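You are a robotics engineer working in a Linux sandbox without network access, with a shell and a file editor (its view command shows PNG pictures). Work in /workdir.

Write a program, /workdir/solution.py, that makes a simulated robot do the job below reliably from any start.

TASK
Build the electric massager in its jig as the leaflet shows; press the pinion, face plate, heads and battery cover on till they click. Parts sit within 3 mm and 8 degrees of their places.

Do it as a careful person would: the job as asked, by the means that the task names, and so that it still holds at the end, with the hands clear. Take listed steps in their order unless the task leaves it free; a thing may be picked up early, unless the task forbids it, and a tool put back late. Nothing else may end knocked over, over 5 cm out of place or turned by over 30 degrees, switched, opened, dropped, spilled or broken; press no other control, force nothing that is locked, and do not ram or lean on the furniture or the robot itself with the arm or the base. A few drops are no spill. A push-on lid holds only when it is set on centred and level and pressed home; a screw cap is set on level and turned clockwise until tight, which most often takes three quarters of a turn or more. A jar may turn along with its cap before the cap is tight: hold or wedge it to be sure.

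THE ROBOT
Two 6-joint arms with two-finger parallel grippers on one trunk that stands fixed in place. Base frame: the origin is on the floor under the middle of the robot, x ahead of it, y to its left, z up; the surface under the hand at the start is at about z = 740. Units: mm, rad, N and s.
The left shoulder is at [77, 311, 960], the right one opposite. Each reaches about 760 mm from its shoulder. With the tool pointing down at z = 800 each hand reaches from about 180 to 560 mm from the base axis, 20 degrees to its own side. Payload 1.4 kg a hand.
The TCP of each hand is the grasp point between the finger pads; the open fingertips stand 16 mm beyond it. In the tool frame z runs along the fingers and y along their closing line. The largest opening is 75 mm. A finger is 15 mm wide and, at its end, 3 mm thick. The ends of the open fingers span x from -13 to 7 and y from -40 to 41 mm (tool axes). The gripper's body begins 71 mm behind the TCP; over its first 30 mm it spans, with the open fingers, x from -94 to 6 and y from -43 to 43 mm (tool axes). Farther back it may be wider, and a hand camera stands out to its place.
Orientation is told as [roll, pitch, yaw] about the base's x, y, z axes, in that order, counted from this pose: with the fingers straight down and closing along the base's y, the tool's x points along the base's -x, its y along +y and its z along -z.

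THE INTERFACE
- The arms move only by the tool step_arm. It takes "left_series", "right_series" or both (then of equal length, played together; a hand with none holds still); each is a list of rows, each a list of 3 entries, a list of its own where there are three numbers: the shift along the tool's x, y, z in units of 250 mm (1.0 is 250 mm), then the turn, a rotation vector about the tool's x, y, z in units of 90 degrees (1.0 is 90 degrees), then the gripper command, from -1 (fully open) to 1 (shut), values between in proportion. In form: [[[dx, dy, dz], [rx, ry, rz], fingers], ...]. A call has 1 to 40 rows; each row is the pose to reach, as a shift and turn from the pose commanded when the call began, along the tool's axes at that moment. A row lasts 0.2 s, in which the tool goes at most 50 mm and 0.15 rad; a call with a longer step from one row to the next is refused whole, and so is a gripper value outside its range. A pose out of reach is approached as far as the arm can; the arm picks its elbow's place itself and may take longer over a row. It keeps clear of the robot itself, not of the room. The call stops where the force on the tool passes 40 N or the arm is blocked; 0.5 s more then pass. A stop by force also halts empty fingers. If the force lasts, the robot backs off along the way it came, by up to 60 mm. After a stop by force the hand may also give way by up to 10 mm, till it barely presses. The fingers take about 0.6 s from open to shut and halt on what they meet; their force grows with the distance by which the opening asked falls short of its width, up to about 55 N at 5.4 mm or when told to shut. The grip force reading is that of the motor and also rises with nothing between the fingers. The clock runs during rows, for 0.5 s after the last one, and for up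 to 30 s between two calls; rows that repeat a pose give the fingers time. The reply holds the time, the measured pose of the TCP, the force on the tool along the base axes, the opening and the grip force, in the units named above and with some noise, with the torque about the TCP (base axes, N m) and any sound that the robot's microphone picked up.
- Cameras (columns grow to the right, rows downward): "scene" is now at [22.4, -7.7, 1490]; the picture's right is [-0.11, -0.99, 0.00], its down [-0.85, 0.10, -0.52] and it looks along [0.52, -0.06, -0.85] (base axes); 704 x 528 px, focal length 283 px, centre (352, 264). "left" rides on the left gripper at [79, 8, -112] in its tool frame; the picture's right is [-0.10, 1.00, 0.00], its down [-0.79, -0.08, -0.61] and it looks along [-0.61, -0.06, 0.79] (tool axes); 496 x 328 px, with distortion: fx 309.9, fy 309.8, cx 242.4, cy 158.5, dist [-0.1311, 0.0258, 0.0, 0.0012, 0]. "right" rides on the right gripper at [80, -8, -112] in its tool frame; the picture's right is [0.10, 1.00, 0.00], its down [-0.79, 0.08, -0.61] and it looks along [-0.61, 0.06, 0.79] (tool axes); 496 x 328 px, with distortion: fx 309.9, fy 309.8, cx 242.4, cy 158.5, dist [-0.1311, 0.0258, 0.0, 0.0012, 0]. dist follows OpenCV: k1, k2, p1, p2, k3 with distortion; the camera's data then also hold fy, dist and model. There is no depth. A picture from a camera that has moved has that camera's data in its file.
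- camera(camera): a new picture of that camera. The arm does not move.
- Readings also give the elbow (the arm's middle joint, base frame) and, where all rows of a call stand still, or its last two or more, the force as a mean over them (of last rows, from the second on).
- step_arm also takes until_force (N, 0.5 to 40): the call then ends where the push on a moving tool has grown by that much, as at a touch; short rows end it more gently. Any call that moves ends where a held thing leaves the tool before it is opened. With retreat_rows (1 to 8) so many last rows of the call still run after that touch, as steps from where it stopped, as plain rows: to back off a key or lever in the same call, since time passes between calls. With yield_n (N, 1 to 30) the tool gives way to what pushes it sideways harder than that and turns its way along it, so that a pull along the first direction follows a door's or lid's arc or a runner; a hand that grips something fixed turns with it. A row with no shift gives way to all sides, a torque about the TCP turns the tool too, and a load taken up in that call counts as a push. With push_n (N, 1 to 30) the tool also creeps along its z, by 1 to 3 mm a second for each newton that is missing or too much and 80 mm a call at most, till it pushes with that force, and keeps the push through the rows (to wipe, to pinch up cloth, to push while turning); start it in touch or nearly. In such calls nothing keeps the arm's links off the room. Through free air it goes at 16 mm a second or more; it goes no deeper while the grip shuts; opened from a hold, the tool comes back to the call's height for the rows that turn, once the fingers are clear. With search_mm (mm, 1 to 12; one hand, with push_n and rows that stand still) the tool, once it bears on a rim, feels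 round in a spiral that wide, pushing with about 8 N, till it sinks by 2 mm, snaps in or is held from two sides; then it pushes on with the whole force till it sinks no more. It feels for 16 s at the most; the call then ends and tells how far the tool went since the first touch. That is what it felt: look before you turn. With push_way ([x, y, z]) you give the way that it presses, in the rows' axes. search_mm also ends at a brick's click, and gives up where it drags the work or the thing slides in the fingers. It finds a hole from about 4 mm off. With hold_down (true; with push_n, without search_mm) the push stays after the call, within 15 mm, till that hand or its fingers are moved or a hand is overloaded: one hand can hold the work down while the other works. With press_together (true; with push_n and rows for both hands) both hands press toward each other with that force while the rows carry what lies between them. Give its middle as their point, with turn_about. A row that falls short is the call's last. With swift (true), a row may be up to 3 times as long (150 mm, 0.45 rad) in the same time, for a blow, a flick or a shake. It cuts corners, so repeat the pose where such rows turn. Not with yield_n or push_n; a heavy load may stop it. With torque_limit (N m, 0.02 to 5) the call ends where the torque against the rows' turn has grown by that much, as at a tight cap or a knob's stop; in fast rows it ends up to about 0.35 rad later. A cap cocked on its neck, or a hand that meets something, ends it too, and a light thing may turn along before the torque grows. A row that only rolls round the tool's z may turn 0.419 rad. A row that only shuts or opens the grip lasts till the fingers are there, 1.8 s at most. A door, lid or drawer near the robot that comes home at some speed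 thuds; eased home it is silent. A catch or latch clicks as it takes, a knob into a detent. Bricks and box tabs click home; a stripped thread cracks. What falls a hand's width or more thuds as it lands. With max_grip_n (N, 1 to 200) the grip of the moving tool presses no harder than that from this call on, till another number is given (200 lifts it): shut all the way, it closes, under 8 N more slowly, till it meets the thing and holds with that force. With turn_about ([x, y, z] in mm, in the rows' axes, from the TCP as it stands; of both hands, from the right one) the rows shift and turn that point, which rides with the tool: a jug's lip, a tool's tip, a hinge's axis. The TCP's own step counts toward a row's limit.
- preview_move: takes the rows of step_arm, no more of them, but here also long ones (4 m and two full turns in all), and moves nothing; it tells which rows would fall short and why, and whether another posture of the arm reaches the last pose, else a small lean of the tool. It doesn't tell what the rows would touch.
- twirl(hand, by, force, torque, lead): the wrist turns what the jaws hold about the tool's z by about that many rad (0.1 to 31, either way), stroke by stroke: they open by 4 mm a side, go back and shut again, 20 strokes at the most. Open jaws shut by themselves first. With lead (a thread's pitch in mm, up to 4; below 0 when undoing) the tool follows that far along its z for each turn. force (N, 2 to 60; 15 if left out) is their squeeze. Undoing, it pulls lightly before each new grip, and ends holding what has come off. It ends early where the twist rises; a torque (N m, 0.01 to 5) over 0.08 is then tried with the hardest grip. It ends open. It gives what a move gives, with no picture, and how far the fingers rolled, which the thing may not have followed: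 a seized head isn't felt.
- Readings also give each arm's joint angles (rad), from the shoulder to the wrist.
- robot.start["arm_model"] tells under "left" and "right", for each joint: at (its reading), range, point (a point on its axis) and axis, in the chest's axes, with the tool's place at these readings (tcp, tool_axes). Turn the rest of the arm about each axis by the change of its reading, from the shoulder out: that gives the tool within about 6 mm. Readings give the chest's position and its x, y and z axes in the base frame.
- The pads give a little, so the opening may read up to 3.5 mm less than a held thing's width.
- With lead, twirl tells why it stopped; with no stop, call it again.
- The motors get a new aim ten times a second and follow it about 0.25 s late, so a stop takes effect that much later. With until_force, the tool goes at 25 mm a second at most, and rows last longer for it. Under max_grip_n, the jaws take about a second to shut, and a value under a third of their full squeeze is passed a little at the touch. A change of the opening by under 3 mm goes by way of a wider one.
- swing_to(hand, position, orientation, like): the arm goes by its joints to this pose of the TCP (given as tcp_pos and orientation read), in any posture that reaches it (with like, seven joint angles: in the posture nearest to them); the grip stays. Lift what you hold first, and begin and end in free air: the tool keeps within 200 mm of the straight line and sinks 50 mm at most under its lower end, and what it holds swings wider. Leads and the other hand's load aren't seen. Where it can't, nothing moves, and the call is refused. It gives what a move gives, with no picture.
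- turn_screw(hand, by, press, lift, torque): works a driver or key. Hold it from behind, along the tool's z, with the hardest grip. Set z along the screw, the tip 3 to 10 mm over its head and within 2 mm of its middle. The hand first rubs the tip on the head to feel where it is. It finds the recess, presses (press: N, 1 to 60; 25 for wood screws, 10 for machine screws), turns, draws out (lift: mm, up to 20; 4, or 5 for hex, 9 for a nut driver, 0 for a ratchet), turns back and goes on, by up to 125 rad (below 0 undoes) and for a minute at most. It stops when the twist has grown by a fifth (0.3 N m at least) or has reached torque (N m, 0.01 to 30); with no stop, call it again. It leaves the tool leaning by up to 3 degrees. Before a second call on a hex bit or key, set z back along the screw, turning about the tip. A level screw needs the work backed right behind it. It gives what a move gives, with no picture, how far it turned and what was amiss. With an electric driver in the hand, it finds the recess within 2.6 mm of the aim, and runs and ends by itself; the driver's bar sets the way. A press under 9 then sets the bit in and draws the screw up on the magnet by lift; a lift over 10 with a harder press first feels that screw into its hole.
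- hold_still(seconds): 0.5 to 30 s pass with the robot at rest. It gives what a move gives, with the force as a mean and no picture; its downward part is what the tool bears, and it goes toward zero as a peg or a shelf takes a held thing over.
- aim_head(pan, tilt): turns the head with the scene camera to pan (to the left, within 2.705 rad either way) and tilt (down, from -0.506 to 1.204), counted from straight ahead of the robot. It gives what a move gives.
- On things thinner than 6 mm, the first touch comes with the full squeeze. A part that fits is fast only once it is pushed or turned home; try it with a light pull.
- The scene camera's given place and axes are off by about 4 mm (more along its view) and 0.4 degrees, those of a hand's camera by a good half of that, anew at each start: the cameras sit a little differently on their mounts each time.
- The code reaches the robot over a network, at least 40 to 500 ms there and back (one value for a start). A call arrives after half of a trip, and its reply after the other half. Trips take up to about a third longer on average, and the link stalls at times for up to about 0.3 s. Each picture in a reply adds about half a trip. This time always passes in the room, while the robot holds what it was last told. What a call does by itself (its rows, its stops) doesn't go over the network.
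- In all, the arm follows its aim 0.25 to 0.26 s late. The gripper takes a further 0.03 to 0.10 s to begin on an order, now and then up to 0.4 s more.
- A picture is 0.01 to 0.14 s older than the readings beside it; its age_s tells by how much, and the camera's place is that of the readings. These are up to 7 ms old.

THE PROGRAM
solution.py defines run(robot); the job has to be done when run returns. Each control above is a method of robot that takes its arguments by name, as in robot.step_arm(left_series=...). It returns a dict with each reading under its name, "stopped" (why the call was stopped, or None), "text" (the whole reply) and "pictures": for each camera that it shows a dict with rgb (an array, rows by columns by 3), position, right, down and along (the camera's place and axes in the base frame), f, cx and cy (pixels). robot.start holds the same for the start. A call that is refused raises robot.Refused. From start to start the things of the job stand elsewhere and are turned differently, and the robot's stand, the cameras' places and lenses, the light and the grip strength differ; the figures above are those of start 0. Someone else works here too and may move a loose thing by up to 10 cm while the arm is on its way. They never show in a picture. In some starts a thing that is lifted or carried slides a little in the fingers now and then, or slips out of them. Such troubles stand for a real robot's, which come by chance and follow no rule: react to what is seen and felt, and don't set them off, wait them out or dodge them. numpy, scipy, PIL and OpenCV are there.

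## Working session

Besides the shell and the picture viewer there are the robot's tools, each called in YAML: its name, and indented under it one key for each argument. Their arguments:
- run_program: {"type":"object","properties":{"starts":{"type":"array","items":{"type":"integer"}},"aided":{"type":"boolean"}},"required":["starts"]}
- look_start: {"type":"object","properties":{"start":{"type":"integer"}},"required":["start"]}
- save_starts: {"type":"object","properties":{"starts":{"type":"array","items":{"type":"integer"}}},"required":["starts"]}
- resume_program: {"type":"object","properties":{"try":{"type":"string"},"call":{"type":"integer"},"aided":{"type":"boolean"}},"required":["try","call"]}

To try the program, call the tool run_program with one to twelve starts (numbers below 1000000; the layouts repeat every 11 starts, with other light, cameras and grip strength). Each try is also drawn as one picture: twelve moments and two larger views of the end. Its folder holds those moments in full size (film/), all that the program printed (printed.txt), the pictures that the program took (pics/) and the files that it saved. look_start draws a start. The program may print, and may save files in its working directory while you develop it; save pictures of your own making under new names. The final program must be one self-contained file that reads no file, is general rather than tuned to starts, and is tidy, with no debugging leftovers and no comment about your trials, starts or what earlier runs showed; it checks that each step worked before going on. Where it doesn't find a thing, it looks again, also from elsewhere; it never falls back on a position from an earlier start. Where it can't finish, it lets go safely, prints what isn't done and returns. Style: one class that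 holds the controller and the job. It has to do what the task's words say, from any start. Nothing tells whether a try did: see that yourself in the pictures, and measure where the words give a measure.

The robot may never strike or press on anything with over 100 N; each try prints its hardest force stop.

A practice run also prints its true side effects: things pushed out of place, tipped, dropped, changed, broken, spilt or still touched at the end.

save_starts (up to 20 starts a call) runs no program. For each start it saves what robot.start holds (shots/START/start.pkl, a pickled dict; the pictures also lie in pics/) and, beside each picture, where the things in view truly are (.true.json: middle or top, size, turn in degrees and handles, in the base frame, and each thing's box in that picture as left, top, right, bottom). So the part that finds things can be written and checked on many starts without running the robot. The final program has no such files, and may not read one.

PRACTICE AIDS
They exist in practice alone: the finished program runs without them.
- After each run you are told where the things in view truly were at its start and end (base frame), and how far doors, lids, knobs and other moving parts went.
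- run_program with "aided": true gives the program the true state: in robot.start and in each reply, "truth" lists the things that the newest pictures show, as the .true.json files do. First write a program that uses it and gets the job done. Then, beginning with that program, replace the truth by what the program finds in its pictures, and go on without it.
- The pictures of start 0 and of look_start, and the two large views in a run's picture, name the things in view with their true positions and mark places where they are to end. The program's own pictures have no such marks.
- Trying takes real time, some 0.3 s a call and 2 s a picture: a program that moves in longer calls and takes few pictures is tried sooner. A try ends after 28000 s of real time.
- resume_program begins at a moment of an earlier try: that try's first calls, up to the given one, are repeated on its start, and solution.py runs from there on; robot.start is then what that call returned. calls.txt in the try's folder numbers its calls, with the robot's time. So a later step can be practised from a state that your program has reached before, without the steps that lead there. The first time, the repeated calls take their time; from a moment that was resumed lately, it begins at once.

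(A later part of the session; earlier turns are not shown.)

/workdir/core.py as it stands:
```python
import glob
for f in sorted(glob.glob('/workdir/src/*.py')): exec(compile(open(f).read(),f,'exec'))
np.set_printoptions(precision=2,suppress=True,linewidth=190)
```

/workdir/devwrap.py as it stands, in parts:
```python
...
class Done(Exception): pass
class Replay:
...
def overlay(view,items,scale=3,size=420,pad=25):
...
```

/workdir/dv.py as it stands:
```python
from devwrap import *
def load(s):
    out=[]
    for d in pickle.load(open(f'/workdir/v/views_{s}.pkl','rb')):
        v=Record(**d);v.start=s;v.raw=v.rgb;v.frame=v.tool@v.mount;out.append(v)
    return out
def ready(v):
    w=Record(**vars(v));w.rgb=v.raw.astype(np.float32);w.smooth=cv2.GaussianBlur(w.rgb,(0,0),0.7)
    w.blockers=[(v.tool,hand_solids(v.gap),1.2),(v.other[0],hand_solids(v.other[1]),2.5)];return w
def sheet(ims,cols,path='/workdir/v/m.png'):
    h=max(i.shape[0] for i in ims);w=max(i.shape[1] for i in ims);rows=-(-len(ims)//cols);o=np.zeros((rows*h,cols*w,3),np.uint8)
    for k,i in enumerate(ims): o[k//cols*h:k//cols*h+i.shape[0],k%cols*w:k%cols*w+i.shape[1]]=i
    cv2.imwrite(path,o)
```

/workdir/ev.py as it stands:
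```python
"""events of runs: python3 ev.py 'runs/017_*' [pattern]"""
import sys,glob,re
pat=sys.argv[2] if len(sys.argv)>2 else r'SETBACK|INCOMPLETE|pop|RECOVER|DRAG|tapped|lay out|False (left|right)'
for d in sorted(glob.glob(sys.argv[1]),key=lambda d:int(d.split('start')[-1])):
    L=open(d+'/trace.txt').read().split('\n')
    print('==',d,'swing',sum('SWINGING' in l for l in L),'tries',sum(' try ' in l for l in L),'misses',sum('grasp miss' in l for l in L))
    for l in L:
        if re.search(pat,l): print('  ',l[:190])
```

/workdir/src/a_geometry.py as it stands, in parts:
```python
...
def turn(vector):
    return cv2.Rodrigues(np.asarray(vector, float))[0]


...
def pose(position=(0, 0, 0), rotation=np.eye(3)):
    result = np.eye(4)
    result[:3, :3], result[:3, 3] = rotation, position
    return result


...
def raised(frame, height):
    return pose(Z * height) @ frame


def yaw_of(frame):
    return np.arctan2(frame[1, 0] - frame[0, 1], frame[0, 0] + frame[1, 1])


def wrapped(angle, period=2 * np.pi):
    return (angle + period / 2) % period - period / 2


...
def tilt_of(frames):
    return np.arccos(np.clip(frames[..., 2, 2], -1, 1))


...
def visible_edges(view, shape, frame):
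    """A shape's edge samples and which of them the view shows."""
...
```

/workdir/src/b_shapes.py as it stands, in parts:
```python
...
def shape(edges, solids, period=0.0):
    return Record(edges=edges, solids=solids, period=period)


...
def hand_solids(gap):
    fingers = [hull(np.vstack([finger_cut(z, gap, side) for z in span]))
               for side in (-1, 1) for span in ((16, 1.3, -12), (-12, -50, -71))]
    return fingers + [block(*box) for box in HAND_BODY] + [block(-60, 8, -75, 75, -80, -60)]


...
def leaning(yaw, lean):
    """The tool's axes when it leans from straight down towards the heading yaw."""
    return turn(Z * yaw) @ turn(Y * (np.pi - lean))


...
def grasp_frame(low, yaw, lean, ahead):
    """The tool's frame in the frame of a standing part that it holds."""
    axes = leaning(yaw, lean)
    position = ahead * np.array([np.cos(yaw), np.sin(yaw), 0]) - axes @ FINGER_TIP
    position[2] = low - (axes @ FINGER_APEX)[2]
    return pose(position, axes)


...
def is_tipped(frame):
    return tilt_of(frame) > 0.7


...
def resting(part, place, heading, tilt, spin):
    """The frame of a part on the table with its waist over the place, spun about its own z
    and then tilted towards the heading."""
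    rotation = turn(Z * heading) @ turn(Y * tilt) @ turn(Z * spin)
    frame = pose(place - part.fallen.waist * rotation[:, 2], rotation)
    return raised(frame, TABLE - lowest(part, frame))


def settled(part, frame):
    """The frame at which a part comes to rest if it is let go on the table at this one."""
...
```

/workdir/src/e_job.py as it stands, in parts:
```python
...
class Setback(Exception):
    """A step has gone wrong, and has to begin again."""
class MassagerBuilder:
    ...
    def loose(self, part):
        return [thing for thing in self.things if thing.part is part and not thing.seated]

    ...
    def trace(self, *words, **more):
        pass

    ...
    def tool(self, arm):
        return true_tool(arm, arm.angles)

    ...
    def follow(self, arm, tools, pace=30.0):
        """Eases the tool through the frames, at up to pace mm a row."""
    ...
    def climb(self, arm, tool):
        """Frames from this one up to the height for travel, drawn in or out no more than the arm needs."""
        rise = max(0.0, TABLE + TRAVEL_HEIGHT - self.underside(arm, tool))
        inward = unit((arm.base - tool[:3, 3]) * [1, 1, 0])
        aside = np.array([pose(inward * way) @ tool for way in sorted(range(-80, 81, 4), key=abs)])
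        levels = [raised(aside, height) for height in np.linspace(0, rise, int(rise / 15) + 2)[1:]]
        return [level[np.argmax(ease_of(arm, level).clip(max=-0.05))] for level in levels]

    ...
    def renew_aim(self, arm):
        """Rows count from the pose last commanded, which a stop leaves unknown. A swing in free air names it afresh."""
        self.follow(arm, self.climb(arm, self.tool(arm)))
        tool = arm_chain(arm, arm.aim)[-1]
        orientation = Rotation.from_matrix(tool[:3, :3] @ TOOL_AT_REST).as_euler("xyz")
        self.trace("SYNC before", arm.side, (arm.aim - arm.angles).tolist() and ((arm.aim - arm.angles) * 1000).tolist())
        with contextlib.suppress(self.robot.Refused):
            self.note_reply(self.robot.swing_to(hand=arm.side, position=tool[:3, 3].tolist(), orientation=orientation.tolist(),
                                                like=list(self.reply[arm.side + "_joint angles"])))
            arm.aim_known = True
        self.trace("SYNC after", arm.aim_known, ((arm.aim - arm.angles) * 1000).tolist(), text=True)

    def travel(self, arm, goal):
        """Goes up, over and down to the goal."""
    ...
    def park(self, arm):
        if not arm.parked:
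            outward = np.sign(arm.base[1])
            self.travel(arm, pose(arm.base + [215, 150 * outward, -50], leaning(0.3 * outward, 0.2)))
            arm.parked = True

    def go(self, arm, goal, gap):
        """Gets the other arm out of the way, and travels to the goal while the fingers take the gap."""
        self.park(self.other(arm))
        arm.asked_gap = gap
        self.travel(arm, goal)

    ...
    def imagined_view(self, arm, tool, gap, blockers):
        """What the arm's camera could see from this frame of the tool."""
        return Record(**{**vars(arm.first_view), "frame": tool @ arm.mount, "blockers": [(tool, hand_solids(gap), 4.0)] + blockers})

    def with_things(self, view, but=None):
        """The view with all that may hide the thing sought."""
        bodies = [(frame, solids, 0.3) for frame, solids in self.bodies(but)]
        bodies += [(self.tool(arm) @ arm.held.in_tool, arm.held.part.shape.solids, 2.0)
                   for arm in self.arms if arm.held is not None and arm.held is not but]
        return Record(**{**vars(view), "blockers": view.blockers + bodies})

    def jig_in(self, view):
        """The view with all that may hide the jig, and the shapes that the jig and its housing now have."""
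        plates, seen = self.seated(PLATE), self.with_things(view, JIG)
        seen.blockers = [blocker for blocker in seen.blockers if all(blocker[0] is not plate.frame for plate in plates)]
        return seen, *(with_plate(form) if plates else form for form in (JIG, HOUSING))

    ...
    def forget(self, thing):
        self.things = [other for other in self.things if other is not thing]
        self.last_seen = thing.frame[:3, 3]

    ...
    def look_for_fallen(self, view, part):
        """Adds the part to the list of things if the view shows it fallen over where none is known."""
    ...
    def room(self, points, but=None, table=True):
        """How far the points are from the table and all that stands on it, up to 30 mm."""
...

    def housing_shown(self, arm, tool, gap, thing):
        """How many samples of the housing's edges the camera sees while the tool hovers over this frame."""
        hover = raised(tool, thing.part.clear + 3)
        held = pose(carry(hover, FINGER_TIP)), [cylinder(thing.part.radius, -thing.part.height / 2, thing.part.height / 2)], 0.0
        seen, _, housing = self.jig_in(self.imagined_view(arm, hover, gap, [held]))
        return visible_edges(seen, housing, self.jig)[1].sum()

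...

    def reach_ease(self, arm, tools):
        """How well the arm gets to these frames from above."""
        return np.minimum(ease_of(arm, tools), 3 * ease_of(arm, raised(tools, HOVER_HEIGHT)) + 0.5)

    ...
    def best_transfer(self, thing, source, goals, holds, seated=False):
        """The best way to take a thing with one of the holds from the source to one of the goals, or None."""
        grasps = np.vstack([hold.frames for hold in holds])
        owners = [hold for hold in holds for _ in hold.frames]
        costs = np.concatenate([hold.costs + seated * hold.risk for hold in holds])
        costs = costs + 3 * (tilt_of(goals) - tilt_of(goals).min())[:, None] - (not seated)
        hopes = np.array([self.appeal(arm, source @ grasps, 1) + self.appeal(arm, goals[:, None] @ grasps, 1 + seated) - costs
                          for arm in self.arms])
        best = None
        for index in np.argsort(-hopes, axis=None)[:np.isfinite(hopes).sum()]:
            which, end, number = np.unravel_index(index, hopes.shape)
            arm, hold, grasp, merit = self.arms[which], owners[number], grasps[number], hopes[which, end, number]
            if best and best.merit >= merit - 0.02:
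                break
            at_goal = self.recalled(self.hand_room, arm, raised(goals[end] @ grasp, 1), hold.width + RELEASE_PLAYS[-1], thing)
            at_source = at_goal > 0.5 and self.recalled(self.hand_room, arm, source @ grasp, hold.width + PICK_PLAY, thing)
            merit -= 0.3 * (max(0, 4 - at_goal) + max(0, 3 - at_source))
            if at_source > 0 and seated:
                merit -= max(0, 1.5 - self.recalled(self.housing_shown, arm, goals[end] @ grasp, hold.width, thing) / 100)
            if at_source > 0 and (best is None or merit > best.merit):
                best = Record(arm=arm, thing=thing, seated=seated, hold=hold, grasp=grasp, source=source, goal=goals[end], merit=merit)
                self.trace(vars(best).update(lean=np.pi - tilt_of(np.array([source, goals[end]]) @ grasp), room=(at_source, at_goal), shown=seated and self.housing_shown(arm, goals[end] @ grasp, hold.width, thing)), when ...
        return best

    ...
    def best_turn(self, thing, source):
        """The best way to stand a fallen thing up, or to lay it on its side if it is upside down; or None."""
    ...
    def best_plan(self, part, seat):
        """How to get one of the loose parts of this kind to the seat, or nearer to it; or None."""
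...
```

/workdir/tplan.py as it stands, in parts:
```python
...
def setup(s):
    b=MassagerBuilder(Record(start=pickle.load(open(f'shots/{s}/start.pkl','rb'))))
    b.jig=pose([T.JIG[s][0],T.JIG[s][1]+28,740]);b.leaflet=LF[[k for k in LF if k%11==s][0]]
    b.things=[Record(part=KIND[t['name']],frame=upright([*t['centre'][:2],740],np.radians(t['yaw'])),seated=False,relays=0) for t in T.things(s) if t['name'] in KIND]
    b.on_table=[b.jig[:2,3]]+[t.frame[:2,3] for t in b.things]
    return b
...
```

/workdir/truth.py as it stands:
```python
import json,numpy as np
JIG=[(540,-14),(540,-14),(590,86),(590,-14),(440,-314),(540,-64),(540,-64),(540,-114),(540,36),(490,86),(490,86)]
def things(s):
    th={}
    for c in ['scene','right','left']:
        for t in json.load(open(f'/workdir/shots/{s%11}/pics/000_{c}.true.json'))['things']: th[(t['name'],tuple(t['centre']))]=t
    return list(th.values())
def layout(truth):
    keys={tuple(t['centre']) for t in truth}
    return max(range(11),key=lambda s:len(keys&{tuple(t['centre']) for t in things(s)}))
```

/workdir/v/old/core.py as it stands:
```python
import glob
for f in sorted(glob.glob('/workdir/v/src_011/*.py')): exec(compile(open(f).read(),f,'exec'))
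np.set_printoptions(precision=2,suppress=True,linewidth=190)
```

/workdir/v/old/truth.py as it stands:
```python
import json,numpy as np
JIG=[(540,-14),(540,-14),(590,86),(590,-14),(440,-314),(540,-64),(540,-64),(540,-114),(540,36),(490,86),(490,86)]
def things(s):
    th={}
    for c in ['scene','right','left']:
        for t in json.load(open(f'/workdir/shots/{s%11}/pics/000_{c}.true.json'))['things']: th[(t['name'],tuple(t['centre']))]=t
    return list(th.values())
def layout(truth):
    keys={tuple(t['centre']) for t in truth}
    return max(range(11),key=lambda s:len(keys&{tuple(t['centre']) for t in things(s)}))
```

```bash
cd /workdir && python3 ev.py 'runs/017_*' 'PLAN (battery|switch)|SETBACK' | cut -c1-150 | head -120
```

```text
== runs/017_start33 swing 0 tries 15 misses 42
   201 t477 SETBACK the head isn't where it was 
   279 t646 SETBACK the hand doesn't get to the head 
   307 t702 PLAN switch False left 16 25.0 [1.0 1.0] [8.9 9.9] 2.4 [429.9 415.2] [370.0 0.00] 
   323 t740 PLAN switch True right 16 25.0 [1.0 1.0] [9.9 2.0] 2.4 [373.4 -0.95] [542.7 -71.6] 
   343 t787 PLAN battery True left 18 35.0 [1.0 0.85] [13.5 2.0] 2.1 [464.1 247.7] [542.6 -48.6] 
   361 t828 PLAN battery cover True right 56 30.0 [1.0 0.94] [15.0 8.7] 2.9 [413.7 -166.0] [542.7 -59.6] 
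== runs/017_start34 swing 0 tries 16 misses 42
   104 t288 SETBACK the gear isn't where it was 
   299 t730 PLAN switch True right 16 25.0 [1.0 1.0] [10.5 2.0] 2.4 [450.3 57.7] [538.8 -70.7] 
   324 t778 PLAN battery False left 42 30.0 [1.0 1.0] [13.4 14.4] 2.9 [614.9 263.7] [390.0 0.00] 
   340 t817 PLAN battery True right 42 30.0 [1.0 1.0] [15.0 6.5] 2.9 [389.1 0.57] [538.7 -47.7] 
   358 t862 PLAN battery cover True right 56 25.0 [1.0 0.98] [15.0 8.7] 2.9 [503.4 -357.6] [538.7 -58.7] 
== runs/017_start35 swing 0 tries 14 misses 39
   297 t744 PLAN switch False left 42 40.0 [0.98 1.0] [10.3 10.0] 2.0 [649.0 490.7] [410.0 40.0] 
   314 t790 PLAN switch True left 16 40.0 [1.0 1.0] [10.9 2.1] 2.1 [408.1 42.6] [593.3 24.2] 
   334 t838 PLAN battery False right 18 25.0 [1.0 1.0] [13.3 14.4] 2.1 [509.9 -54.2] [390.0 0.00] 
   353 t890 PLAN battery True left 18 35.0 [1.0 0.87] [14.9 2.0] 2.1 [390.4 -0.43] [593.3 47.2] 
   382 t963 PLAN battery cover True right 54 40.0 [1.0 0.97] [15.0 1.4] 1.6 [498.0 -295.9] [593.3 36.2] 
== runs/017_start36 swing 10 tries 14 misses 33
   306 t833 SETBACK the head isn't where it was 
   336 t896 PLAN switch False left 42 40.0 [0.57 1.0] [11.3 10.0] 2.3 [710.3 248.4] [410.0 -20.0] 
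   352 t936 PLAN switch True right 16 30.0 [1.0 1.0] [11.0 2.0] 2.3 [409.8 -17.9] [596.5 -75.9] 
   375 t986 PLAN battery False left 18 25.0 [1.0 1.0] [13.4 14.4] 2.2 [444.0 201.7] [410.0 -20.0] 
   378 t999 SETBACK the battery isn't where it was 
   381 t1005 PLAN battery False left 42 25.0 [1.0 1.0] [13.4 14.4] 2.2 [450.4 197.5] [410.0 -20.0] 
   394 t1035 PLAN battery True right 18 35.0 [1.0 1.0] [15.0 2.0] 2.2 [410.1 -18.5] [596.5 -52.9] 
   426 t1111 PLAN battery cover True right 54 30.0 [1.0 1.0] [15.0 1.0] 1.8 [471.3 -310.4] [596.5 -63.9] 
== runs/017_start37 swing 10 tries 17 misses 47
   310 t696 PLAN switch False right 42 47.0 [0.58 1.0] [6.1 10.0] 2.2 [679.3 -42.2] [430.0 -540.0] 
   327 t733 PLAN switch True right 16 25.0 [1.0 1.0] [11.9 2.0] 2.4 [431.2 -540.7] [440.2 -371.0] 
   342 t767 PLAN battery True right 42 25.0 [1.0 1.0] [13.4 6.5] 3.0 [352.4 -20.1] [440.2 -348.0] 
   350 t788 SETBACK the housing isn't seen 
   362 t814 PLAN battery True right 42 25.0 [1.0 1.0] [15.0 6.5] 2.7 [351.6 -22.1] [440.2 -348.0] 
   374 t841 SETBACK the housing isn't seen 
   386 t867 PLAN battery True right 18 20.0 [1.0 1.0] [15.0 2.1] 2.4 [351.9 -21.9] [440.2 -348.0] 
   420 t930 PLAN battery cover True right 56 35.0 [0.98 1.0] [15.0 7.0] 2.7 [551.6 -659.8] [440.2 -359.0] 
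   429 t950 SETBACK the housing isn't seen 
   444 t976 PLAN battery cover True right 56 35.0 [0.81 1.0] [15.0 8.7] 2.4 [549.6 -657.1] [440.2 -359.0] 
   458 t1000 SETBACK the housing isn't seen 
   473 t1026 PLAN battery cover True right 56 35.0 [1.0 1.0] [15.0 7.0] 2.1 [551.1 -656.4] [440.2 -359.0] 
   480 t1040 SETBACK the housing isn't seen 
   495 t1066 PLAN battery cover True right 56 35.0 [0.97 1.0] [15.0 7.0] 1.8 [552.5 -657.0] [440.2 -359.0] 
   502 t1079 SETBACK the housing isn't seen 
   517 t1105 PLAN battery cover True right 56 35.0 [0.94 1.0] [15.0 7.0] 1.5 [552.7 -659.3] [440.2 -359.0] 
   524 t1119 SETBACK the housing isn't seen 
   539 t1144 PLAN battery cover True right 56 35.0 [0.93 1.0] [15.0 7.0] 1.2 [553.2 -658.9] [440.2 -359.0] 
   547 t1158 SETBACK the housing isn't seen 
   561 t1183 PLAN battery cover True right 56 35.0 [0.88 1.0] [15.0 7.0] 0.86 [554.8 -660.6] [440.2 -359.0] 
   575 t1207 SETBACK the housing isn't seen 
   590 t1233 PLAN battery cover True right 56 35.0 [0.83 1.0] [15.0 7.0] 0.54 [558.2 -659.1] [440.2 -359.0] 
   603 t1257 SETBACK the housing isn't seen 
   618 t1283 PLAN battery cover True right 56 35.0 [0.81 1.0] [15.0 7.0] 0.22 [559.0 -659.2] [440.2 -359.0] 
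   625 t1297 SETBACK the housing isn't seen 
   640 t1322 PLAN battery cover True right 56 35.0 [0.81 1.0] [15.0 7.0] -0.08 [558.5 -659.2] [440.2 -359.0] 
   648 t1336 SETBACK the housing isn't seen 
== runs/017_start38 swing 0 tries 14 misses 23
   243 t553 PLAN switch False left 16 25.0 [1.0 1.0] [8.9 9.9] 2.4 [566.9 394.7] [370.0 0.00] 
   258 t588 PLAN switch True right 16 25.0 [1.0 1.0] [9.7 2.0] 2.4 [369.0 3.4] [543.3 -122.3] 
   274 t627 PLAN battery True right 42 40.0 [0.62 1.0] [13.5 6.6] 2.4 [413.3 198.9] [543.4 -99.3] 
   294 t667 PLAN battery cover True right 56 35.0 [1.0 1.0] [15.0 8.7] 2.8 [393.7 -270.7] [543.4 -110.3] 
   296 t672 SETBACK the battery cover isn't where it was 
   299 t677 PLAN battery cover True right 56 25.0 [1.0 0.79] [15.0 8.7] 2.7 [457.0 -290.7] [543.4 -110.3] 
== runs/017_start39 swing 8 tries 17 misses 41
   162 t379 SETBACK the left arm was stopped on its way 
   188 t432 SETBACK the gear isn't where it was 
   314 t695 PLAN switch True right 42 40.0 [0.89 1.0] [9.0 2.1] 2.0 [462.0 181.6] [542.4 -124.6] 
   350 t748 PLAN battery False right 18 35.0 [0.35 1.0] [0.49 14.4] 2.8 [639.9 -26.5] [490.0 -260.0] 
   365 t777 PLAN battery True right 42 25.0 [1.0 0.98] [14.3 6.5] 2.9 [488.4 -256.7] [542.4 -101.5] 
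   382 t808 PLAN battery cover True right 56 25.0 [1.0 1.0] [15.0 8.7] 3.0 [379.6 -400.3] [542.4 -112.6] 
== runs/017_start40 swing 3 tries 14 misses 25
   260 t647 PLAN switch True right 16 35.0 [1.0 1.0] [3.2 2.0] 2.2 [500.8 3.2] [540.3 -173.4] 
   277 t680 PLAN battery True right 42 25.0 [1.0 1.0] [10.2 6.5] 3.0 [405.1 -35.0] [540.4 -150.3] 
   294 t717 PLAN battery cover True right 56 25.0 [1.0 1.0] [15.0 8.7] 3.0 [370.6 -496.3] [540.3 -161.4] 
== runs/017_start41 swing 0 tries 14 misses 30
    87 t265 SETBACK the pinion isn't where it was 
   307 t743 PLAN switch True left 16 40.0 [1.0 1.0] [9.0 2.1] 2.1 [538.3 233.1] [543.6 -23.9] 
   330 t791 PLAN battery True left 18 35.0 [1.0 0.92] [14.7 2.0] 2.1 [615.2 327.5] [543.4 -0.84] 
   348 t827 PLAN battery cover True right 56 40.0 [1.0 0.84] [15.0 8.7] 2.5 [386.3 -144.8] [543.5 -11.9] 
== runs/017_start42 swing 23 tries 88 misses 59
    49 t170 SETBACK the motor isn't where it was 
   282 t684 PLAN switch True left 16 25.0 [1.0 1.0] [8.9 2.0] 2.4 [303.8 431.1] [494.4 26.0] 
   321 t767 PLAN battery True left 18 20.0 [1.0 1.0] [13.3 2.1] 2.4 [289.0 115.4] [494.4 49.0] 
   356 t840 PLAN battery cover True right 56 40.0 [0.78 0.96] [15.0 8.7] 2.5 [568.0 -299.6] [494.4 38.0] 
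   363 t866 SETBACK the battery cover slipped out 
   368 t876 PLAN battery cover True left 56 35.0 [0.68 1.0] [15.0 8.7] 2.7 [455.3 -101.0] [494.4 38.0] 
   384 t919 SETBACK the housing isn't seen 
   396 t946 PLAN battery cover True right 56 40.0 [1.0 0.96] [15.0 8.7] 2.3 [463.7 -100.5] [494.4 38.0] 
   473 t1119 SETBACK the battery cover won't go in 
   485 t1144 PLAN battery cover True left 56 35.0 [0.66 1.0] [15.0 8.7] 2.0 [457.8 -99.3] [494.4 38.0] 
   501 t1187 SETBACK the housing isn't seen 
   513 t1213 PLAN battery cover True left 54 30.0 [1.0 1.0] [8.2 1.0] 1.8 [466.0 -97.7] [494.4 38.0] 
   572 t1366 SETBACK the battery cover won't go in 
   583 t1389 PLAN battery cover True right 54 30.0 [1.0 1.0] [15.0 1.0] 1.8 [463.7 -104.3] [494.4 38.0] 
   645 t1550 SETBACK the battery cover won't go in 
   659 t1578 PLAN battery cover True left 56 35.0 [0.81 1.0] [11.5 8.7] 1.8 [459.9 -92.3] [494.4 38.0] 
   669 t1612 SETBACK the housing isn't seen 
   680 t1638 PLAN battery cover True left 54 30.0 [1.0 1.0] [7.9 1.0] 1.5 [467.7 -99.5] [494.4 38.0] 
   739 t1792 SETBACK the battery cover won't go in 
   750 t1815 PLAN battery cover True right 54 30.0 [1.0 1.0] [15.0 1.0] 1.5 [467.6 -108.4] [494.4 38.0] 
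   808 t1969 SETBACK the battery cover won't go in 
   821 t1995 PLAN battery cover True left 56 35.0 [0.60 1.0] [15.0 8.7] 1.4 [461.9 -101.6] [494.4 38.0] 
   837 t2041 SETBACK the housing isn't seen 
== runs/017_start43 swing 0 tries 0 misses 1
    55 t167 SETBACK the motor slipped out 
```

```bash
cd /workdir && cat > t7.py <<'EOF'
from tplan import *
b=setup(4);arm=b.arms[1]
for part in LEAFLET_ORDER:
    for seat in part.seats:
        t=b.loose(part)[0];goal=b.jig@seat
        if part in (PLATE,SWITCH,BATTERY,COVER) or (part is HEAD and seat is part.seats[0]):
          for hold in part.grips:
            for yaw in ([0,np.pi/2,np.pi,-np.pi/2] if hold.flat else [-1.2,0,0.7,1.2]):
                row=[]
                for lean in (15,25,35,44):
                    own=yaw-yaw_of(seat)
                    if hold.flat and abs(wrapped(own-np.arctan2(-hold.frames[0][0,1],hold.frames[0][1,1]),np.pi))>0.1: continue
                    g=grasp_frame(hold.low,own,np.radians(lean),1.0);hov=raised(goal,part.clear+3)
                    b.things=[x for x in b.things if x is not t]
                    seen,whole,housing=b.jig_in(b.imagined_view(arm,hov@g,hold.width,[(hov,part.shape.solids,2.0)]))
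                    b.things.append(t)
                    row.append((visible_edges(seen,whole,b.jig)[1].sum(),visible_edges(seen,housing,b.jig)[1].sum()))
                if row: print(part.name,hold.width,round(np.degrees(yaw)),[tuple(map(int,r)) for r in row])
        t.frame=goal;t.seated=True
EOF
python3 t7.py
```

```text
face plate 16 -69 [(255, 121), (241, 128), (244, 148), (242, 163)]
face plate 16 0 [(372, 281), (360, 312), (382, 342), (387, 357)]
face plate 16 40 [(222, 155), (231, 168), (221, 178), (229, 190)]
face plate 16 69 [(183, 105), (192, 128), (203, 148), (210, 162)]
head 26 -69 [(475, 322), (464, 329), (438, 333), (374, 286)]
head 26 0 [(358, 314), (331, 312), (337, 322), (374, 363)]
head 26 40 [(183, 140), (195, 159), (202, 181), (240, 225)]
head 26 69 [(196, 159), (205, 178), (223, 203), (268, 253)]
switch 16 0 [(373, 296), (361, 284), (360, 283), (365, 288)]
switch 16 180 [(330, 282), (326, 280), (330, 275), (341, 285)]
switch 42 90 [(266, 148), (265, 144), (277, 145), (295, 142)]
switch 42 -90 [(186, 120), (105, 78), (46, 46), (44, 44)]
battery 18 0 [(392, 285), (372, 284), (385, 300), (383, 310)]
battery 18 180 [(365, 302), (360, 297), (352, 295), (336, 284)]
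battery 42 90 [(262, 164), (266, 149), (265, 133), (270, 132)]
battery 42 -90 [(108, 60), (92, 80), (71, 71), (93, 93)]
battery cover 54 0 [(305, 235), (296, 244), (285, 256), (270, 239)]
battery cover 54 180 [(243, 222), (255, 236), (243, 222), (258, 238)]
battery cover 56 90 [(159, 87), (162, 87), (178, 96), (169, 78)]
battery cover 56 -90 [(95, 43), (72, 31), (42, 32), (38, 38)]
```

```bash
cd /workdir && cat > ed.py <<'EOF'
class Ed:
    def __init__(s,p): s.p='/workdir/src/'+p;s.s=open(s.p).read()
    def rep(s,a,b,n=1):
        assert s.s.count(a)==n,(a,s.s.count(a));s.s=s.s.replace(a,b)
    def between(s,a,b,new):
        assert s.s.count(a)==1,(a,s.s.count(a));i=s.s.index(a);j=s.s.index(b,i);s.s=s.s[:i]+new+s.s[j:]
    def __enter__(s): return s
    def __exit__(s,t,*a):
        if t is None: open(s.p,'w').write(s.s)
EOF
python3 - <<'EOF'
from ed import *
with Ed('e_job.py') as e:
    e.between('    def housing_shown(self','    def reach_ease(self','''    def jig_shown(self, arm, tool, gap, thing, seat):
        """How many samples of the jig's edges the camera sees while the tool holds the thing just over its seat."""
        above = pose(Z * (thing.part.clear + 3))
        seen, whole, _ = self.jig_in(self.imagined_view(arm, above @ tool, gap, [(above @ seat, thing.part.shape.solids, 2.0)]))
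        return visible_edges(seen, whole, self.jig)[1].sum()

    def recalled(self, measure, arm, tool, gap, thing, *more):
        """What the measure gives for the hand at this frame, worked out once for each plan."""
        key = (measure.__name__, arm.side, gap, id(thing), *tool[:3].round(2).ravel())
        if key not in self.measured:
            self.measured[key] = measure(arm, tool, gap, thing, *more)
        return self.measured[key]

''')
    e.rep('''                merit -= max(0, 1.5 - self.recalled(self.housing_shown, arm, goals[end] @ grasp, hold.width, thing) / 100)
''','''                merit -= max(0, 155 - self.recalled(self.jig_shown, arm, goals[end] @ grasp, hold.width, thing, goals[end])) / 40
''')
    e.rep('self.housing_shown(arm, goals[end] @ grasp, hold.width, thing))','self.jig_shown(arm, goals[end] @ grasp, hold.width, thing, goals[end]))')
EOF
export OMP_NUM_THREADS=1; (python3 tplan.py 0 1 2 3 4 > v/tp_a.txt 2>&1 &) ; python3 tplan.py 5 6 7 8 9 10 > v/tp_b.txt 2>&1; sleep 12; cat v/tp_a.txt v/tp_b.txt | sed -E 's/^(== [0-9]+).*head [^;]*;/\1/'
```

```text
== 0 witch>[370   0] l w16 L25 y-46 r9/10 s0 m2.4; witch r w16 L25 y-0 r9/2 s393 m2.4; ttery>[370   0] l w18 L25 y-87 r13/14 s0 m2.8; ttery r w42 L35 y90 r13/7 s272 m2.8; cover r w56 L35 y90 r15/9 s178 m2.8 4.9
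== 1 witch r w16 L25 y-0 r9/2 s357 m2.4; ttery>[410 -20] l w42 L30 y28 r13/14 s0 m2.8; ttery r w42 L35 y90 r13/7 s264 m2.8; cover r w56 L35 y90 r15/9 s177 m2.8 6.8
== 2 ttery>[390   0] r w18 L25 y45 r13/14 s0 m1.3; ttery l w18 L35 y-0 r13/2 s406 m1.3; cover r w54 L44 y-0 r15/2 s410 m1.5 9.3
== 3 witch>[410 -20] l w42 L44 y16 r9/10 s0 m2.2; witch r w16 L30 y-0 r9/2 s359 m2.3; ttery>[410 -20] l w18 L25 y-63 r13/14 s0 m1.2; ttery r w18 L35 y-0 r13/2 s368 m1.2; cover r w54 L30 y-0 r15/1 s381 m1.8 15.8
== 4 witch>[ 430 -540] r w42 L44 y25 r4/10 s0 m2.3; witch r w16 L25 y-0 r9/2 s361 m2.4; ttery r w42 L20 y90 r13/6 s271 m2.9; cover>[ 430 -540] r w56 L35 y-58 r15/15 s0 m2.9; cover r w56 L15 y90 r15/9 s159 m2.9 14.1
== 5 witch>[370   0] l w16 L25 y-123 r9/10 s0 m2.4; witch r w42 L25 y90 r9/2 s257 m2.4; ttery r w42 L40 y90 r13/7 s270 m2.5; cover r w56 L30 y90 r15/9 s165 m2.9 8.6
== 6 witch>[390   0] l w16 L25 y-61 r9/10 s0 m2.4; witch r w16 L25 y-0 r9/2 s356 m2.4; ttery r w42 L30 y90 r13/6 s264 m2.9; cover r w56 L30 y90 r15/9 s166 m2.9 6.7
== 7 witch r w16 L35 y-0 r3/2 s355 m2.2; ttery r w42 L25 y90 r12/6 s264 m3.0; cover r w56 L25 y90 r15/9 s160 m3.0 8.4
== 8 witch l w16 L35 y-0 r9/2 s330 m2.2; ttery>[370  20] l w18 L25 y3 r13/14 s0 m2.4; ttery r w42 L40 y90 r10/7 s273 m2.4; cover r w56 L40 y90 r15/9 s162 m2.5 6.7
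== 9 witch l w16 L25 y-0 r9/2 s328 m2.4; ttery>[350 -40] l w18 L25 y-51 r13/14 s0 m2.8; ttery r w42 L35 y90 r13/7 s264 m2.8; cover r w56 L30 y90 r15/9 s170 m2.9 9.4
== 10 witch l w16 L25 y-0 r9/2 s328 m2.4; ttery>[350 -39] l w42 L25 y38 r3/14 s0 m2.8; ttery r w42 L35 y90 r13/7 s264 m2.8; cover r w56 L30 y90 r15/9 s168 m2.9 10.5
```

```bash
cd /workdir && cat > t8.py <<'EOF'
from tplan import *
rng=np.random.default_rng(1)
def d2(p):
    if p is None: return 'NONE'
    return f"{p.arm.side[0]} {np.degrees(tilt_of(p.source)):.0f}>{np.degrees(tilt_of(p.goal)):.0f} {'S' if p.seated else ''} L{np.degrees(p.lean).round().astype(int)} r{p.room[0]:.0f}/{p.room[1]:.0f} m{p.merit:.1f}"
for part in [LEAFLET_ORDER[int(k)] for k in sys.argv[1:]]:
  for tilt in part.fallen.tilts:
    for trial in range(3):
        b=setup([0,5,9][trial]);t=b.loose(part)[0];b.things=[x for x in b.things if x is t or x.part is not part]
        t.frame=resting(part,t.frame[:3,3],rng.uniform(0,6.28),tilt,rng.choice(part.fallen.spins));out=[];t0=time.time()
        for k in range(6):
            p=b.best_plan(part,b.jig@part.seats[0]);out.append(d2(p))
            if p is None or p.seated: break
            t.frame=settled(part,p.goal);t.relays+=1
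            if not is_tipped(t.frame): break
        print(part.name,t.frame[:2,3].round(),' | '.join(out),round(time.time()-t0),flush=True)
EOF
export OMP_NUM_THREADS=1; (python3 t8.py 0 1 2 > v/tp_a.txt 2>&1 &) ; timeout 560 python3 t8.py 4 5 6 7 > v/tp_b.txt 2>&1; cat v/tp_a.txt v/tp_b.txt
```

```text
motor [355. -50.] l 90>90  L[30 30] r8/9 m2.3 | l 90>0  L[46 44] r8/7 m2.3 2
motor [357. -32.] l 90>90  L[22 22] r9/10 m2.3 | r 90>0  L[46 44] r8/7 m2.3 3
motor [339. -54.] l 90>90  L[22 22] r9/10 m2.3 | r 90>0  L[46 44] r8/7 m2.3 3
pinion [368. -41.] l 119>119  L[25 25] r6/6 m0.6 | l 119>29  L[43 47] r4/4 m0.7 27
pinion [529. 293.] l 119>29  L[43 47] r4/4 m0.7 13
pinion [408. 198.] l 119>29  L[51 39] r4/4 m0.6 12
head [367. -36.] r 90>90  L[22 22] r10/11 m2.0 | r 90>8  L[42 40] r7/3 m2.0 4
head [ 428. -398.] r 90>16  L[34 40] r9/5 m1.8 3
head [345. -38.] r 90>90  L[22 22] r10/11 m2.0 | r 90>8  L[42 40] r7/3 m2.0 4
head [366. -38.] r 105>105  L[23 23] r11/10 m1.5 | r 105>16  L[45 44] r4/5 m1.5 23
head [ 510. -305.] r 105>105  L[23 23] r11/12 m1.5 | r 105>16  L[45 44] r4/5 m1.5 17
head [360. 124.] l 105>16  L[49 40] r8/5 m1.4 15
head [ 330. -326.] r 180>90  L[44 46] r3/10 m2.3 | r 90>8  L[42 40] r7/3 m2.0 1
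head [ 490. -375.] r 180>90  L[44 46] r7/10 m2.3 | r 90>90  L[14 14] r10/11 m2.0 | r 90>8  L[42 40] r7/3 m2.0 4
head [346. -43.] l 180>90  L[44 46] r7/10 m2.3 | l 90>90  L[22 22] r10/11 m2.0 | l 90>8  L[42 40] r7/3 m2.0 8
switch [430. 409.] l 90>7  L[42 41] r3/4 m2.1 0
switch [563. 391.] l 90>7  L[42 41] r4/3 m2.0 0
switch [302. 428.] l 90>14  L[34 42] r4/4 m1.9 4
battery [462. 242.] l 90>0  L[50 40] r10/5 m2.3 0
battery [410. 196.] l 90>0  L[46 44] r6/6 m2.3 0
battery [287. 116.] r 90>0  L[50 40] r4/5 m2.3 0
battery cover [ 413. -169.] r 90>0  L[42 48] r14/7 m2.3 0
battery cover [ 529. -250.] r 90>90  L[18 18] r15/15 m2.3 | r 90>0  L[42 48] r5/5 m2.3 2
battery cover [357. -47.] r 90>90  L[22 22] r15/15 m2.3 | r 90>0  L[46 44] r9/7 m2.3 2
battery cover [ 486. -290.] r 180>90  L[44 46] r8/10 m2.3 | r 90>90  L[22 22] r15/15 m2.3 | r 90>0  L[46 44] r10/7 m2.3 2
battery cover [ 394. -273.] r 180>90  L[44 46] r8/4 m2.3 | r 90>8  L[38 44] r3/11 m2.1 1
battery cover [355. -49.] r 180>90  L[44 46] r4/15 m2.2 | r 90>90  L[14 14] r15/15 m2.3 | r 90>0  L[46 44] r10/7 m2.3 2
```

```bash
cd /workdir && sleep 120; cat v/tp_a.txt | tail -n +4; pgrep -f t8.py
```

```text
pinion [368. -41.] l 119>119  L[25 25] r6/6 m0.6 | l 119>29  L[43 47] r4/4 m0.7 27
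pinion [529. 293.] l 119>29  L[43 47] r4/4 m0.7 13
pinion [408. 198.] l 119>29  L[51 39] r4/4 m0.6 12
pinion [390. 162.] l 90>90  L[26 26] r6/7 m1.4 | l 90>19  L[38 33] r6/3 m1.4 50
pinion [529. 293.] l 90>19  L[38 33] r6/3 m1.4 26
pinion [408. 198.] l 90>19  L[38 33] r6/3 m1.4 25
pinion [390. 162.] l 180>119  L[28 33] r6/7 m2.5 | l 119>119  L[25 25] r6/7 m0.7 | l 119>29  L[43 47] r4/4 m0.7 11
pinion [368. -21.] l 180>119  L[32 29] r6/7 m2.9 | l 119>119  L[21 21] r7/8 m0.7 | l 119>29  L[43 47] r4/4 m0.7 13
pinion [351. -42.] l 180>119  L[32 29] r6/7 m2.9 | l 119>119  L[21 21] r7/8 m0.7 | r 119>29  L[43 47] r4/4 m0.7 16
gear [495. 313.] l 119>30  L[43 46] r3/8 m0.8 9
6211
```

```bash
cd /workdir && sleep 30; cat v/tp_a.txt | tail -n +13; pkill -f t8.py; cat > t9.py <<'EOF'
from tplan import *
import cProfile,pstats
from t8 import d2
part=GEAR
b=setup(5);t=b.loose(part)[0];b.things=[x for x in b.things if x is t or x.part is not part]
print(t.frame[:3,3])
for h in (0,1,2,3,4,5):
    t.frame=resting(part,t.frame[:3,3]*0+[450,200,740],h,part.fallen.tilts[0],0);b.measured={}
    t0=time.time();print(h,d2(b.best_turn(t,t.frame)),round(time.time()-t0,1),len(b.measured))
EOF
python3 t9.py
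```

```text
gear [495. 313.] l 119>30  L[43 46] r3/8 m0.8 9
gear [368.  19.] l 119>119  L[25 25] r13/14 m0.8 | l 119>30  L[43 46] r7/8 m0.8 22
gear [557. 368.] l 119>30  L[47 42] r12/6 m0.8 10
gear [495. 313.] l 180>119  L[32 29] r15/13 m2.9 | l 119>40  L[35 44] r3/9 m0.5 11
gear [368.  19.] l 180>119  L[32 29] r15/14 m2.9 | l 119>119  L[25 25] r13/14 m0.8 | l 119>30  L[43 46] r7/8 m0.8 11
[582. 188. 740.]
0 l 119>50  L[15 54] r14/3 m-1.3 0.1 9
1 l 119>40  L[31 48] r8/5 m0.4 0.1 10
2 l 119>30  L[47 42] r1/5 m0.1 0.4 126
3 l 119>30  L[47 42] r7/5 m0.8 0.1 23
4 l 119>30  L[47 42] r4/5 m0.8 0.2 48
5 l 119>50  L[23 46] r3/8 m-0.1 0.2 24
```

```bash
cd /workdir && python3 - <<'EOF'
from ed import *
with Ed('e_job.py') as e:
    e.rep('''        costs = costs + 3 * (tilt_of(goals) - tilt_of(goals).min())[:, None] - (not seated)
''','''        tilts = tilt_of(goals)[:, None]
        costs = costs + (tilts - tilts.min()) / (np.ptp(tilts) + 0.01) - (not seated)
''')
    e.rep('''(arm.aim - arm.angles).tolist() and ((arm.aim - arm.angles) * 1000).tolist())''','''((arm.aim - arm.angles) * 1000).tolist())''')
EOF
cat >> devwrap.py <<'EOF'
class SyncTest(Dev):
    def build(s):
        for arm in s.arms:
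            s.park(arm);s.trace('parked',((arm.aim-arm.angles)*1000).tolist())
            for k in range(2):
                # a false belief about the aim, as after a stop
                arm.aim=arm.aim+np.array([0.01,-0.015,0.02,0.01,0,0.02]);arm.aim_known=False;arm.parked=False
                s.travel(arm,pose(arm.base+[330,0,-100],leaning(0.2,0.4)));s.trace('there',((arm.aim-arm.angles)*1000).tolist())
                s.park(arm);s.trace('parked',((arm.aim-arm.angles)*1000).tolist())
        print(open('trace.txt').read())
class Dropper(Dev):
    """drops each kind once from the top of its climb"""
    dropped=()
    def insert(s,plan,seat):
        arm,part=plan.arm,plan.thing.part
        if part.name not in s.dropped and part.name in s.kinds:
            s.dropped+=(part.name,)
            up=s.climb(arm,s.tool(arm));s.follow(arm,up)
            s.trace('DROP',part.name,s.tool(arm)[:3,3])
            arm.asked_gap=plan.hold.width+10
            held,arm.held=arm.held,None
            s.follow(arm,[pose([0,15,0])@up[-1]@pose(0*Z,turn(Y*0.1))],12.0)
            held.frame=s.tool(arm)@held.in_tool;s.forget(held)
            raise Setback('dropped on purpose')
        super().insert(plan,seat)
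EOF
cat > solution.py <<'EOF'
import sys
sys.path.insert(0,'/workdir')
import devwrap
def run(robot): devwrap.go(robot,devwrap.SyncTest)
EOF
```

```text
(no output)
```

run_program:
  starts: [0]

```text
start 0: the program ran to its end; ended at 55 s after 22 calls; force stops 0; side effects: none; picture: runs/018_start0/film.png
truly, at the start (base frame, mm): small motor middle [628.0, 167.0, 760.0], turned -177.0 degrees; nylon gear middle [495.0, 313.0, 753.0], turned 103.0 degrees; nylon gear middle [556.0, 179.0, 753.0], turned 162.0 degrees; nylon gear middle [383.0, 51.0, 753.0], turned 90.0 degrees; nylon gear middle [503.0, 389.0, 753.0], turned -75.0 degrees; battery pack middle [462.0, 242.0, 749.0], turned 163.0 degrees; switch module middle [430.0, 409.0, 749.0], turned 44.0 degrees; brass pinion middle [632.0, 309.0, 746.0], turned -24.0 degrees; face plate middle [581.0, -172.0, 749.0], turned -36.0 degrees; massage head middle [330.0, -326.0, 752.0], turned 51.0 degrees; massage head middle [354.0, -263.0, 752.0], turned 100.0 degrees; massage head middle [602.0, -304.0, 752.0], turned -68.0 degrees; battery cover middle [413.0, -169.0, 751.0], turned -2.0 degrees; massager housing middle [540.0, -14.0, 775.0], turned -90.0 degrees
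truly, at the end (base frame, mm): small motor middle [628.0, 167.0, 760.0], turned -177.0 degrees; nylon gear middle [495.0, 313.0, 753.0], turned 103.0 degrees; nylon gear middle [556.0, 179.0, 753.0], turned 162.0 degrees; nylon gear middle [383.0, 51.0, 753.0], turned 90.0 degrees; nylon gear middle [503.0, 389.0, 753.0], turned -75.0 degrees; battery pack middle [462.0, 242.0, 749.0], turned 163.0 degrees; switch module middle [430.0, 409.0, 749.0], turned 44.0 degrees; brass pinion middle [632.0, 309.0, 746.0], turned -24.0 degrees; face plate middle [581.0, -172.0, 749.0], turned -36.0 degrees; massage head middle [546.0, -290.0, 752.0], turned 109.0 degrees; massage head middle [330.0, -326.0, 752.0], turned 51.0 degrees; massage head middle [354.0, -263.0, 752.0], turned 100.0 degrees; massage head middle [602.0, -304.0, 752.0], turned -68.0 degrees; battery cover middle [413.0, -169.0, 751.0], turned -2.0 degrees
  1 t2 SYNC before left [-0.19 0.32 -0.35 0.03 0.00 -0.19] 
  2 t3 SYNC after True [-0.19 0.32 -0.35 0.03 0.00 -0.19]  | 
  3 t6 parked [3.9 -6.4 3.4 -5.0 5.1 -7.7] 
  4 t8 SYNC before left [13.7 -21.2 22.8 5.4 5.1 12.0] 
  5 t9 SYNC after True [2.8 -12.1 9.2 1.6 2.2 0.84]  | 
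  6 t13 there [-7.6 9.7 6.5 -8.4 -4.3 -6.6] 
  7 t16 parked [3.0 -9.4 -5.8 8.4 5.7 0.60] 
  8 t18 SYNC before left [12.9 -24.8 15.0 18.0 5.7 20.5] 
  9 t19 SYNC after True [1.1 -8.8 6.9 10.0 2.1 4.1]  | 
 10 t23 there [-5.8 3.3 13.6 -14.0 -8.1 -9.2] 
 11 t26 parked [3.6 -13.9 -7.6 13.5 9.0 4.6] 
 12 t29 SYNC before right [0.60 0.06 -0.07 0.01 -0.01 -1.4] 
 13 t30 SYNC after True [0.60 0.06 -0.07 0.01 -0.01 -1.4]  | 
 14 t34 parked [-4.7 -17.8 16.4 -11.7 -5.2 -3.7] 
 15 t36 SYNC before right [5.7 -31.9 34.7 -0.91 -5.1 16.6] 
 16 t37 SYNC after True [0.18 -13.6 11.1 -1.8 -5.4 4.7]  | 
 17 t41 there [2.1 8.3 11.2 -11.2 -6.0 1.9] 
 18 t44 parked [-2.6 -10.8 -7.0 10.2 6.2 -2.1] 
 19 t46 SYNC before right [7.4 -25.7 13.3 19.8 6.2 17.9] 
 20 t48 SYNC after True [1.6 -11.1 8.6 5.7 2.1 4.6]  | 
 21 t51 there [4.5 9.2 12.8 -13.2 -4.8 3.3] 
 22 t55 parked [-1.1 -7.4 -12.2 6.8 2.9 -2.7] 

calls 22 real 46 cpu 0
```

```bash
cd /workdir && cat > mkv2.py <<'EOF'
"""replay an old run with its code, dump search views: mkv2.py SRC RUN first last out"""
import sys,glob,pickle,os
src,run,a,b,out=sys.argv[1:6];a=int(a);b=int(b)
ns={}
for f in sorted(glob.glob(src+'/*.py')): exec(compile(open(f).read(),f,'exec'),ns)
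import devwrap as D
views=[]
class B(ns['MassagerBuilder']):
    def take_stock(s,view,near,reach,but=None):
        if s.robot.n>b: raise D.Done('enough')
        if s.robot.n>=a:
            views.append(dict(n=s.robot.n,rgb=view.rgb.astype('uint8'),frame=view.frame,focal=view.focal,centre=view.centre,lens=view.lens,tool=view.tool,gap=view.gap,side=view.arm.side,
              other=(s.tool(s.other(view.arm)),s.other(view.arm).gap),jig=s.jig,leaflet=s.leaflet,things=[(t.part.name,t.frame,t.seated) for t in s.things]))
        super().take_stock(view,near,reach,but)
try: B(D.Replay(run)).build()
except D.Done as e: print(e)
pickle.dump(views,open(out,'wb'));print(len(views),[v['n'] for v in views])
EOF
export OMP_NUM_THREADS=1; (python3 mkv2.py v/src_017 runs/017_start43 56 90 v/fv43.pkl > v/tp_a.txt 2>&1 &); timeout 500 python3 mkv2.py v/src_017 runs/017_start42 364 380 v/fv42.pkl; cat v/tp_a.txt; tail -3 runs/017_start43/printed.txt | cut -c1-600
```

```text
A click is missing after the pinion, although all was pressed again.
enough
2 [368, 371]
Not fitted: motor, pinion, gear, gear, gear, gear, face plate, head, head, head, head, switch, battery, battery cover.
calls 111 real 534 cpu 87
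```

```bash
cd /workdir && sleep 20; cat v/tp_a.txt; cat > t10.py <<'EOF'
from tplan import *
from dv import sheet
P={p.name:p for p in LEAFLET_ORDER}
def mk(d,b):
    v=Record(**{k:d[k] for k in ('frame','focal','centre','lens','tool','gap')});v.rgb=d['rgb'].astype(np.float32);v.smooth=cv2.GaussianBlur(v.rgb,(0,0),0.7)
    v.blockers=[(v.tool,hand_solids(round(v.gap)),1.2),(d['other'][0],hand_solids(round(d['other'][1])),2.5)];v.arm=b.arms[d['side']=='right']
    b.jig=d['jig'];b.leaflet=d['leaflet'];b.things=[Record(part=P[n],frame=f,seated=s,relays=0) for n,f,s in d['things']]
    return v
if __name__=='__main__':
  ims=[]
  for f,part in (('v/fv43.pkl',MOTOR),('v/fv42.pkl',COVER)):
    for d in pickle.load(open(f,'rb'))[:8]:
        b=setup(0);v=mk(d,b);b.things=[t for t in b.things if t.part is not part]
        b.trace=lambda *w,when=True,**k: when and print('  ',d['n'],*map(fmt,w))
        t0=time.time();b.take_stock(v,v.frame[:3,3],450)
        if not b.loose(part): b.look_for_fallen(v,part)
        print(d['n'],round(time.time()-t0,1),[(t.frame[:3,3],t.frame[:3,2]) for t in b.loose(part)])
        ims.append(overlay(b.with_things(v,b.loose(part)[0]),[(part.shape,b.loose(part)[0].frame)],size=300) if b.loose(part) else overlay(v,[(JIG,b.jig)],pad=None,size=300))
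  sheet(ims,5)
EOF
OMP_NUM_THREADS=1 python3 t10.py
```

```text
enough
15 [60, 62, 64, 66, 68, 70, 72, 74, 76, 78, 80, 82, 84, 86, 88]
   60 odd [[309.5 238.4] [333.5 226.4] [338.0 434.9] [404.0 202.4]] [0.46 0.38 0.38 0.51] [93.3 90.0 90.3 91.2]
   60 FALLEN motor [402.8 211.6 762.2] [0.91 -0.42 -0.02]
60 6.0 [(array([402.84, 211.6 , 751.91]), array([ 0.91, -0.42,  0.  ]))]
   62 odd [[335.0 225.3] [311.0 240.3] [338.0 435.3] [374.0 135.3]] [0.42 0.28 0.42 0.12] [87.2 87.9 91.8 91.4]
62 5.6 []
   64 odd [[587.0 439.3] [600.5 230.8] [390.5 199.3] [480.5 203.8]] [0.36 0.45 0.40 0.29] [89.1 91.5 89.8 90.1]
64 6.6 []
   66 odd [[308.0 250.1] [339.5 437.6] [348.5 241.1] [407.0 209.6]] [0.37 0.28 0.46 0.57] [90.2 89.9 89.9 90.9]
   66 FALLEN motor [407.6 221.9 762.5] [0.64 -0.76 -0.02]
66 4.5 [(array([407.64, 221.87, 751.91]), array([ 0.64, -0.76, -0.  ]))]
   68 odd [[342.5 -49.6] [419.0 -10.6] [266.0 -48.1] [282.5 -10.6]] [0.44 0.27 0.26 0.09] [87.6 90.5 90.4 89.5]
68 5.4 []
   70 odd [[306.5 239.7] [336.5 440.7] [260.0 478.2] [260.0 559.2]] [0.52 0.43 0.12 0.11] [87.1 88.5 89.2 90.2]
   70 FALLEN motor [308.5 238.6 745.5] [-0.80 -0.60 0.05]
70 4.4 [(array([308.52, 238.61, 751.91]), array([-0.8, -0.6,  0. ]))]
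   72 odd [[482.0 467.8] [551.0 476.8] [374.0 515.8] [338.0 551.8]] [0.34 0.24 0.04 0.04] [90.2 90.0 89.9 90.1]
72 5.0 []
   74 odd [[339.5 -47.5] [222.5 62.0] [189.5 63.5] [264.5 80.0]] [0.33 0.28 0.29 0.22] [89.9 90.3 89.8 88.4]
74 3.7 []
   368 odd [[476.0 -92.0] [347.0 92.5]] [0.32 0.00] [90.0 90.0]
368 3.6 []
   371 odd [[470.0 -98.1] [573.5 -62.1] [590.0 -257.1]] [0.44 0.31 0.17] [177.6 177.2 179.5]
371 5.7 []
```

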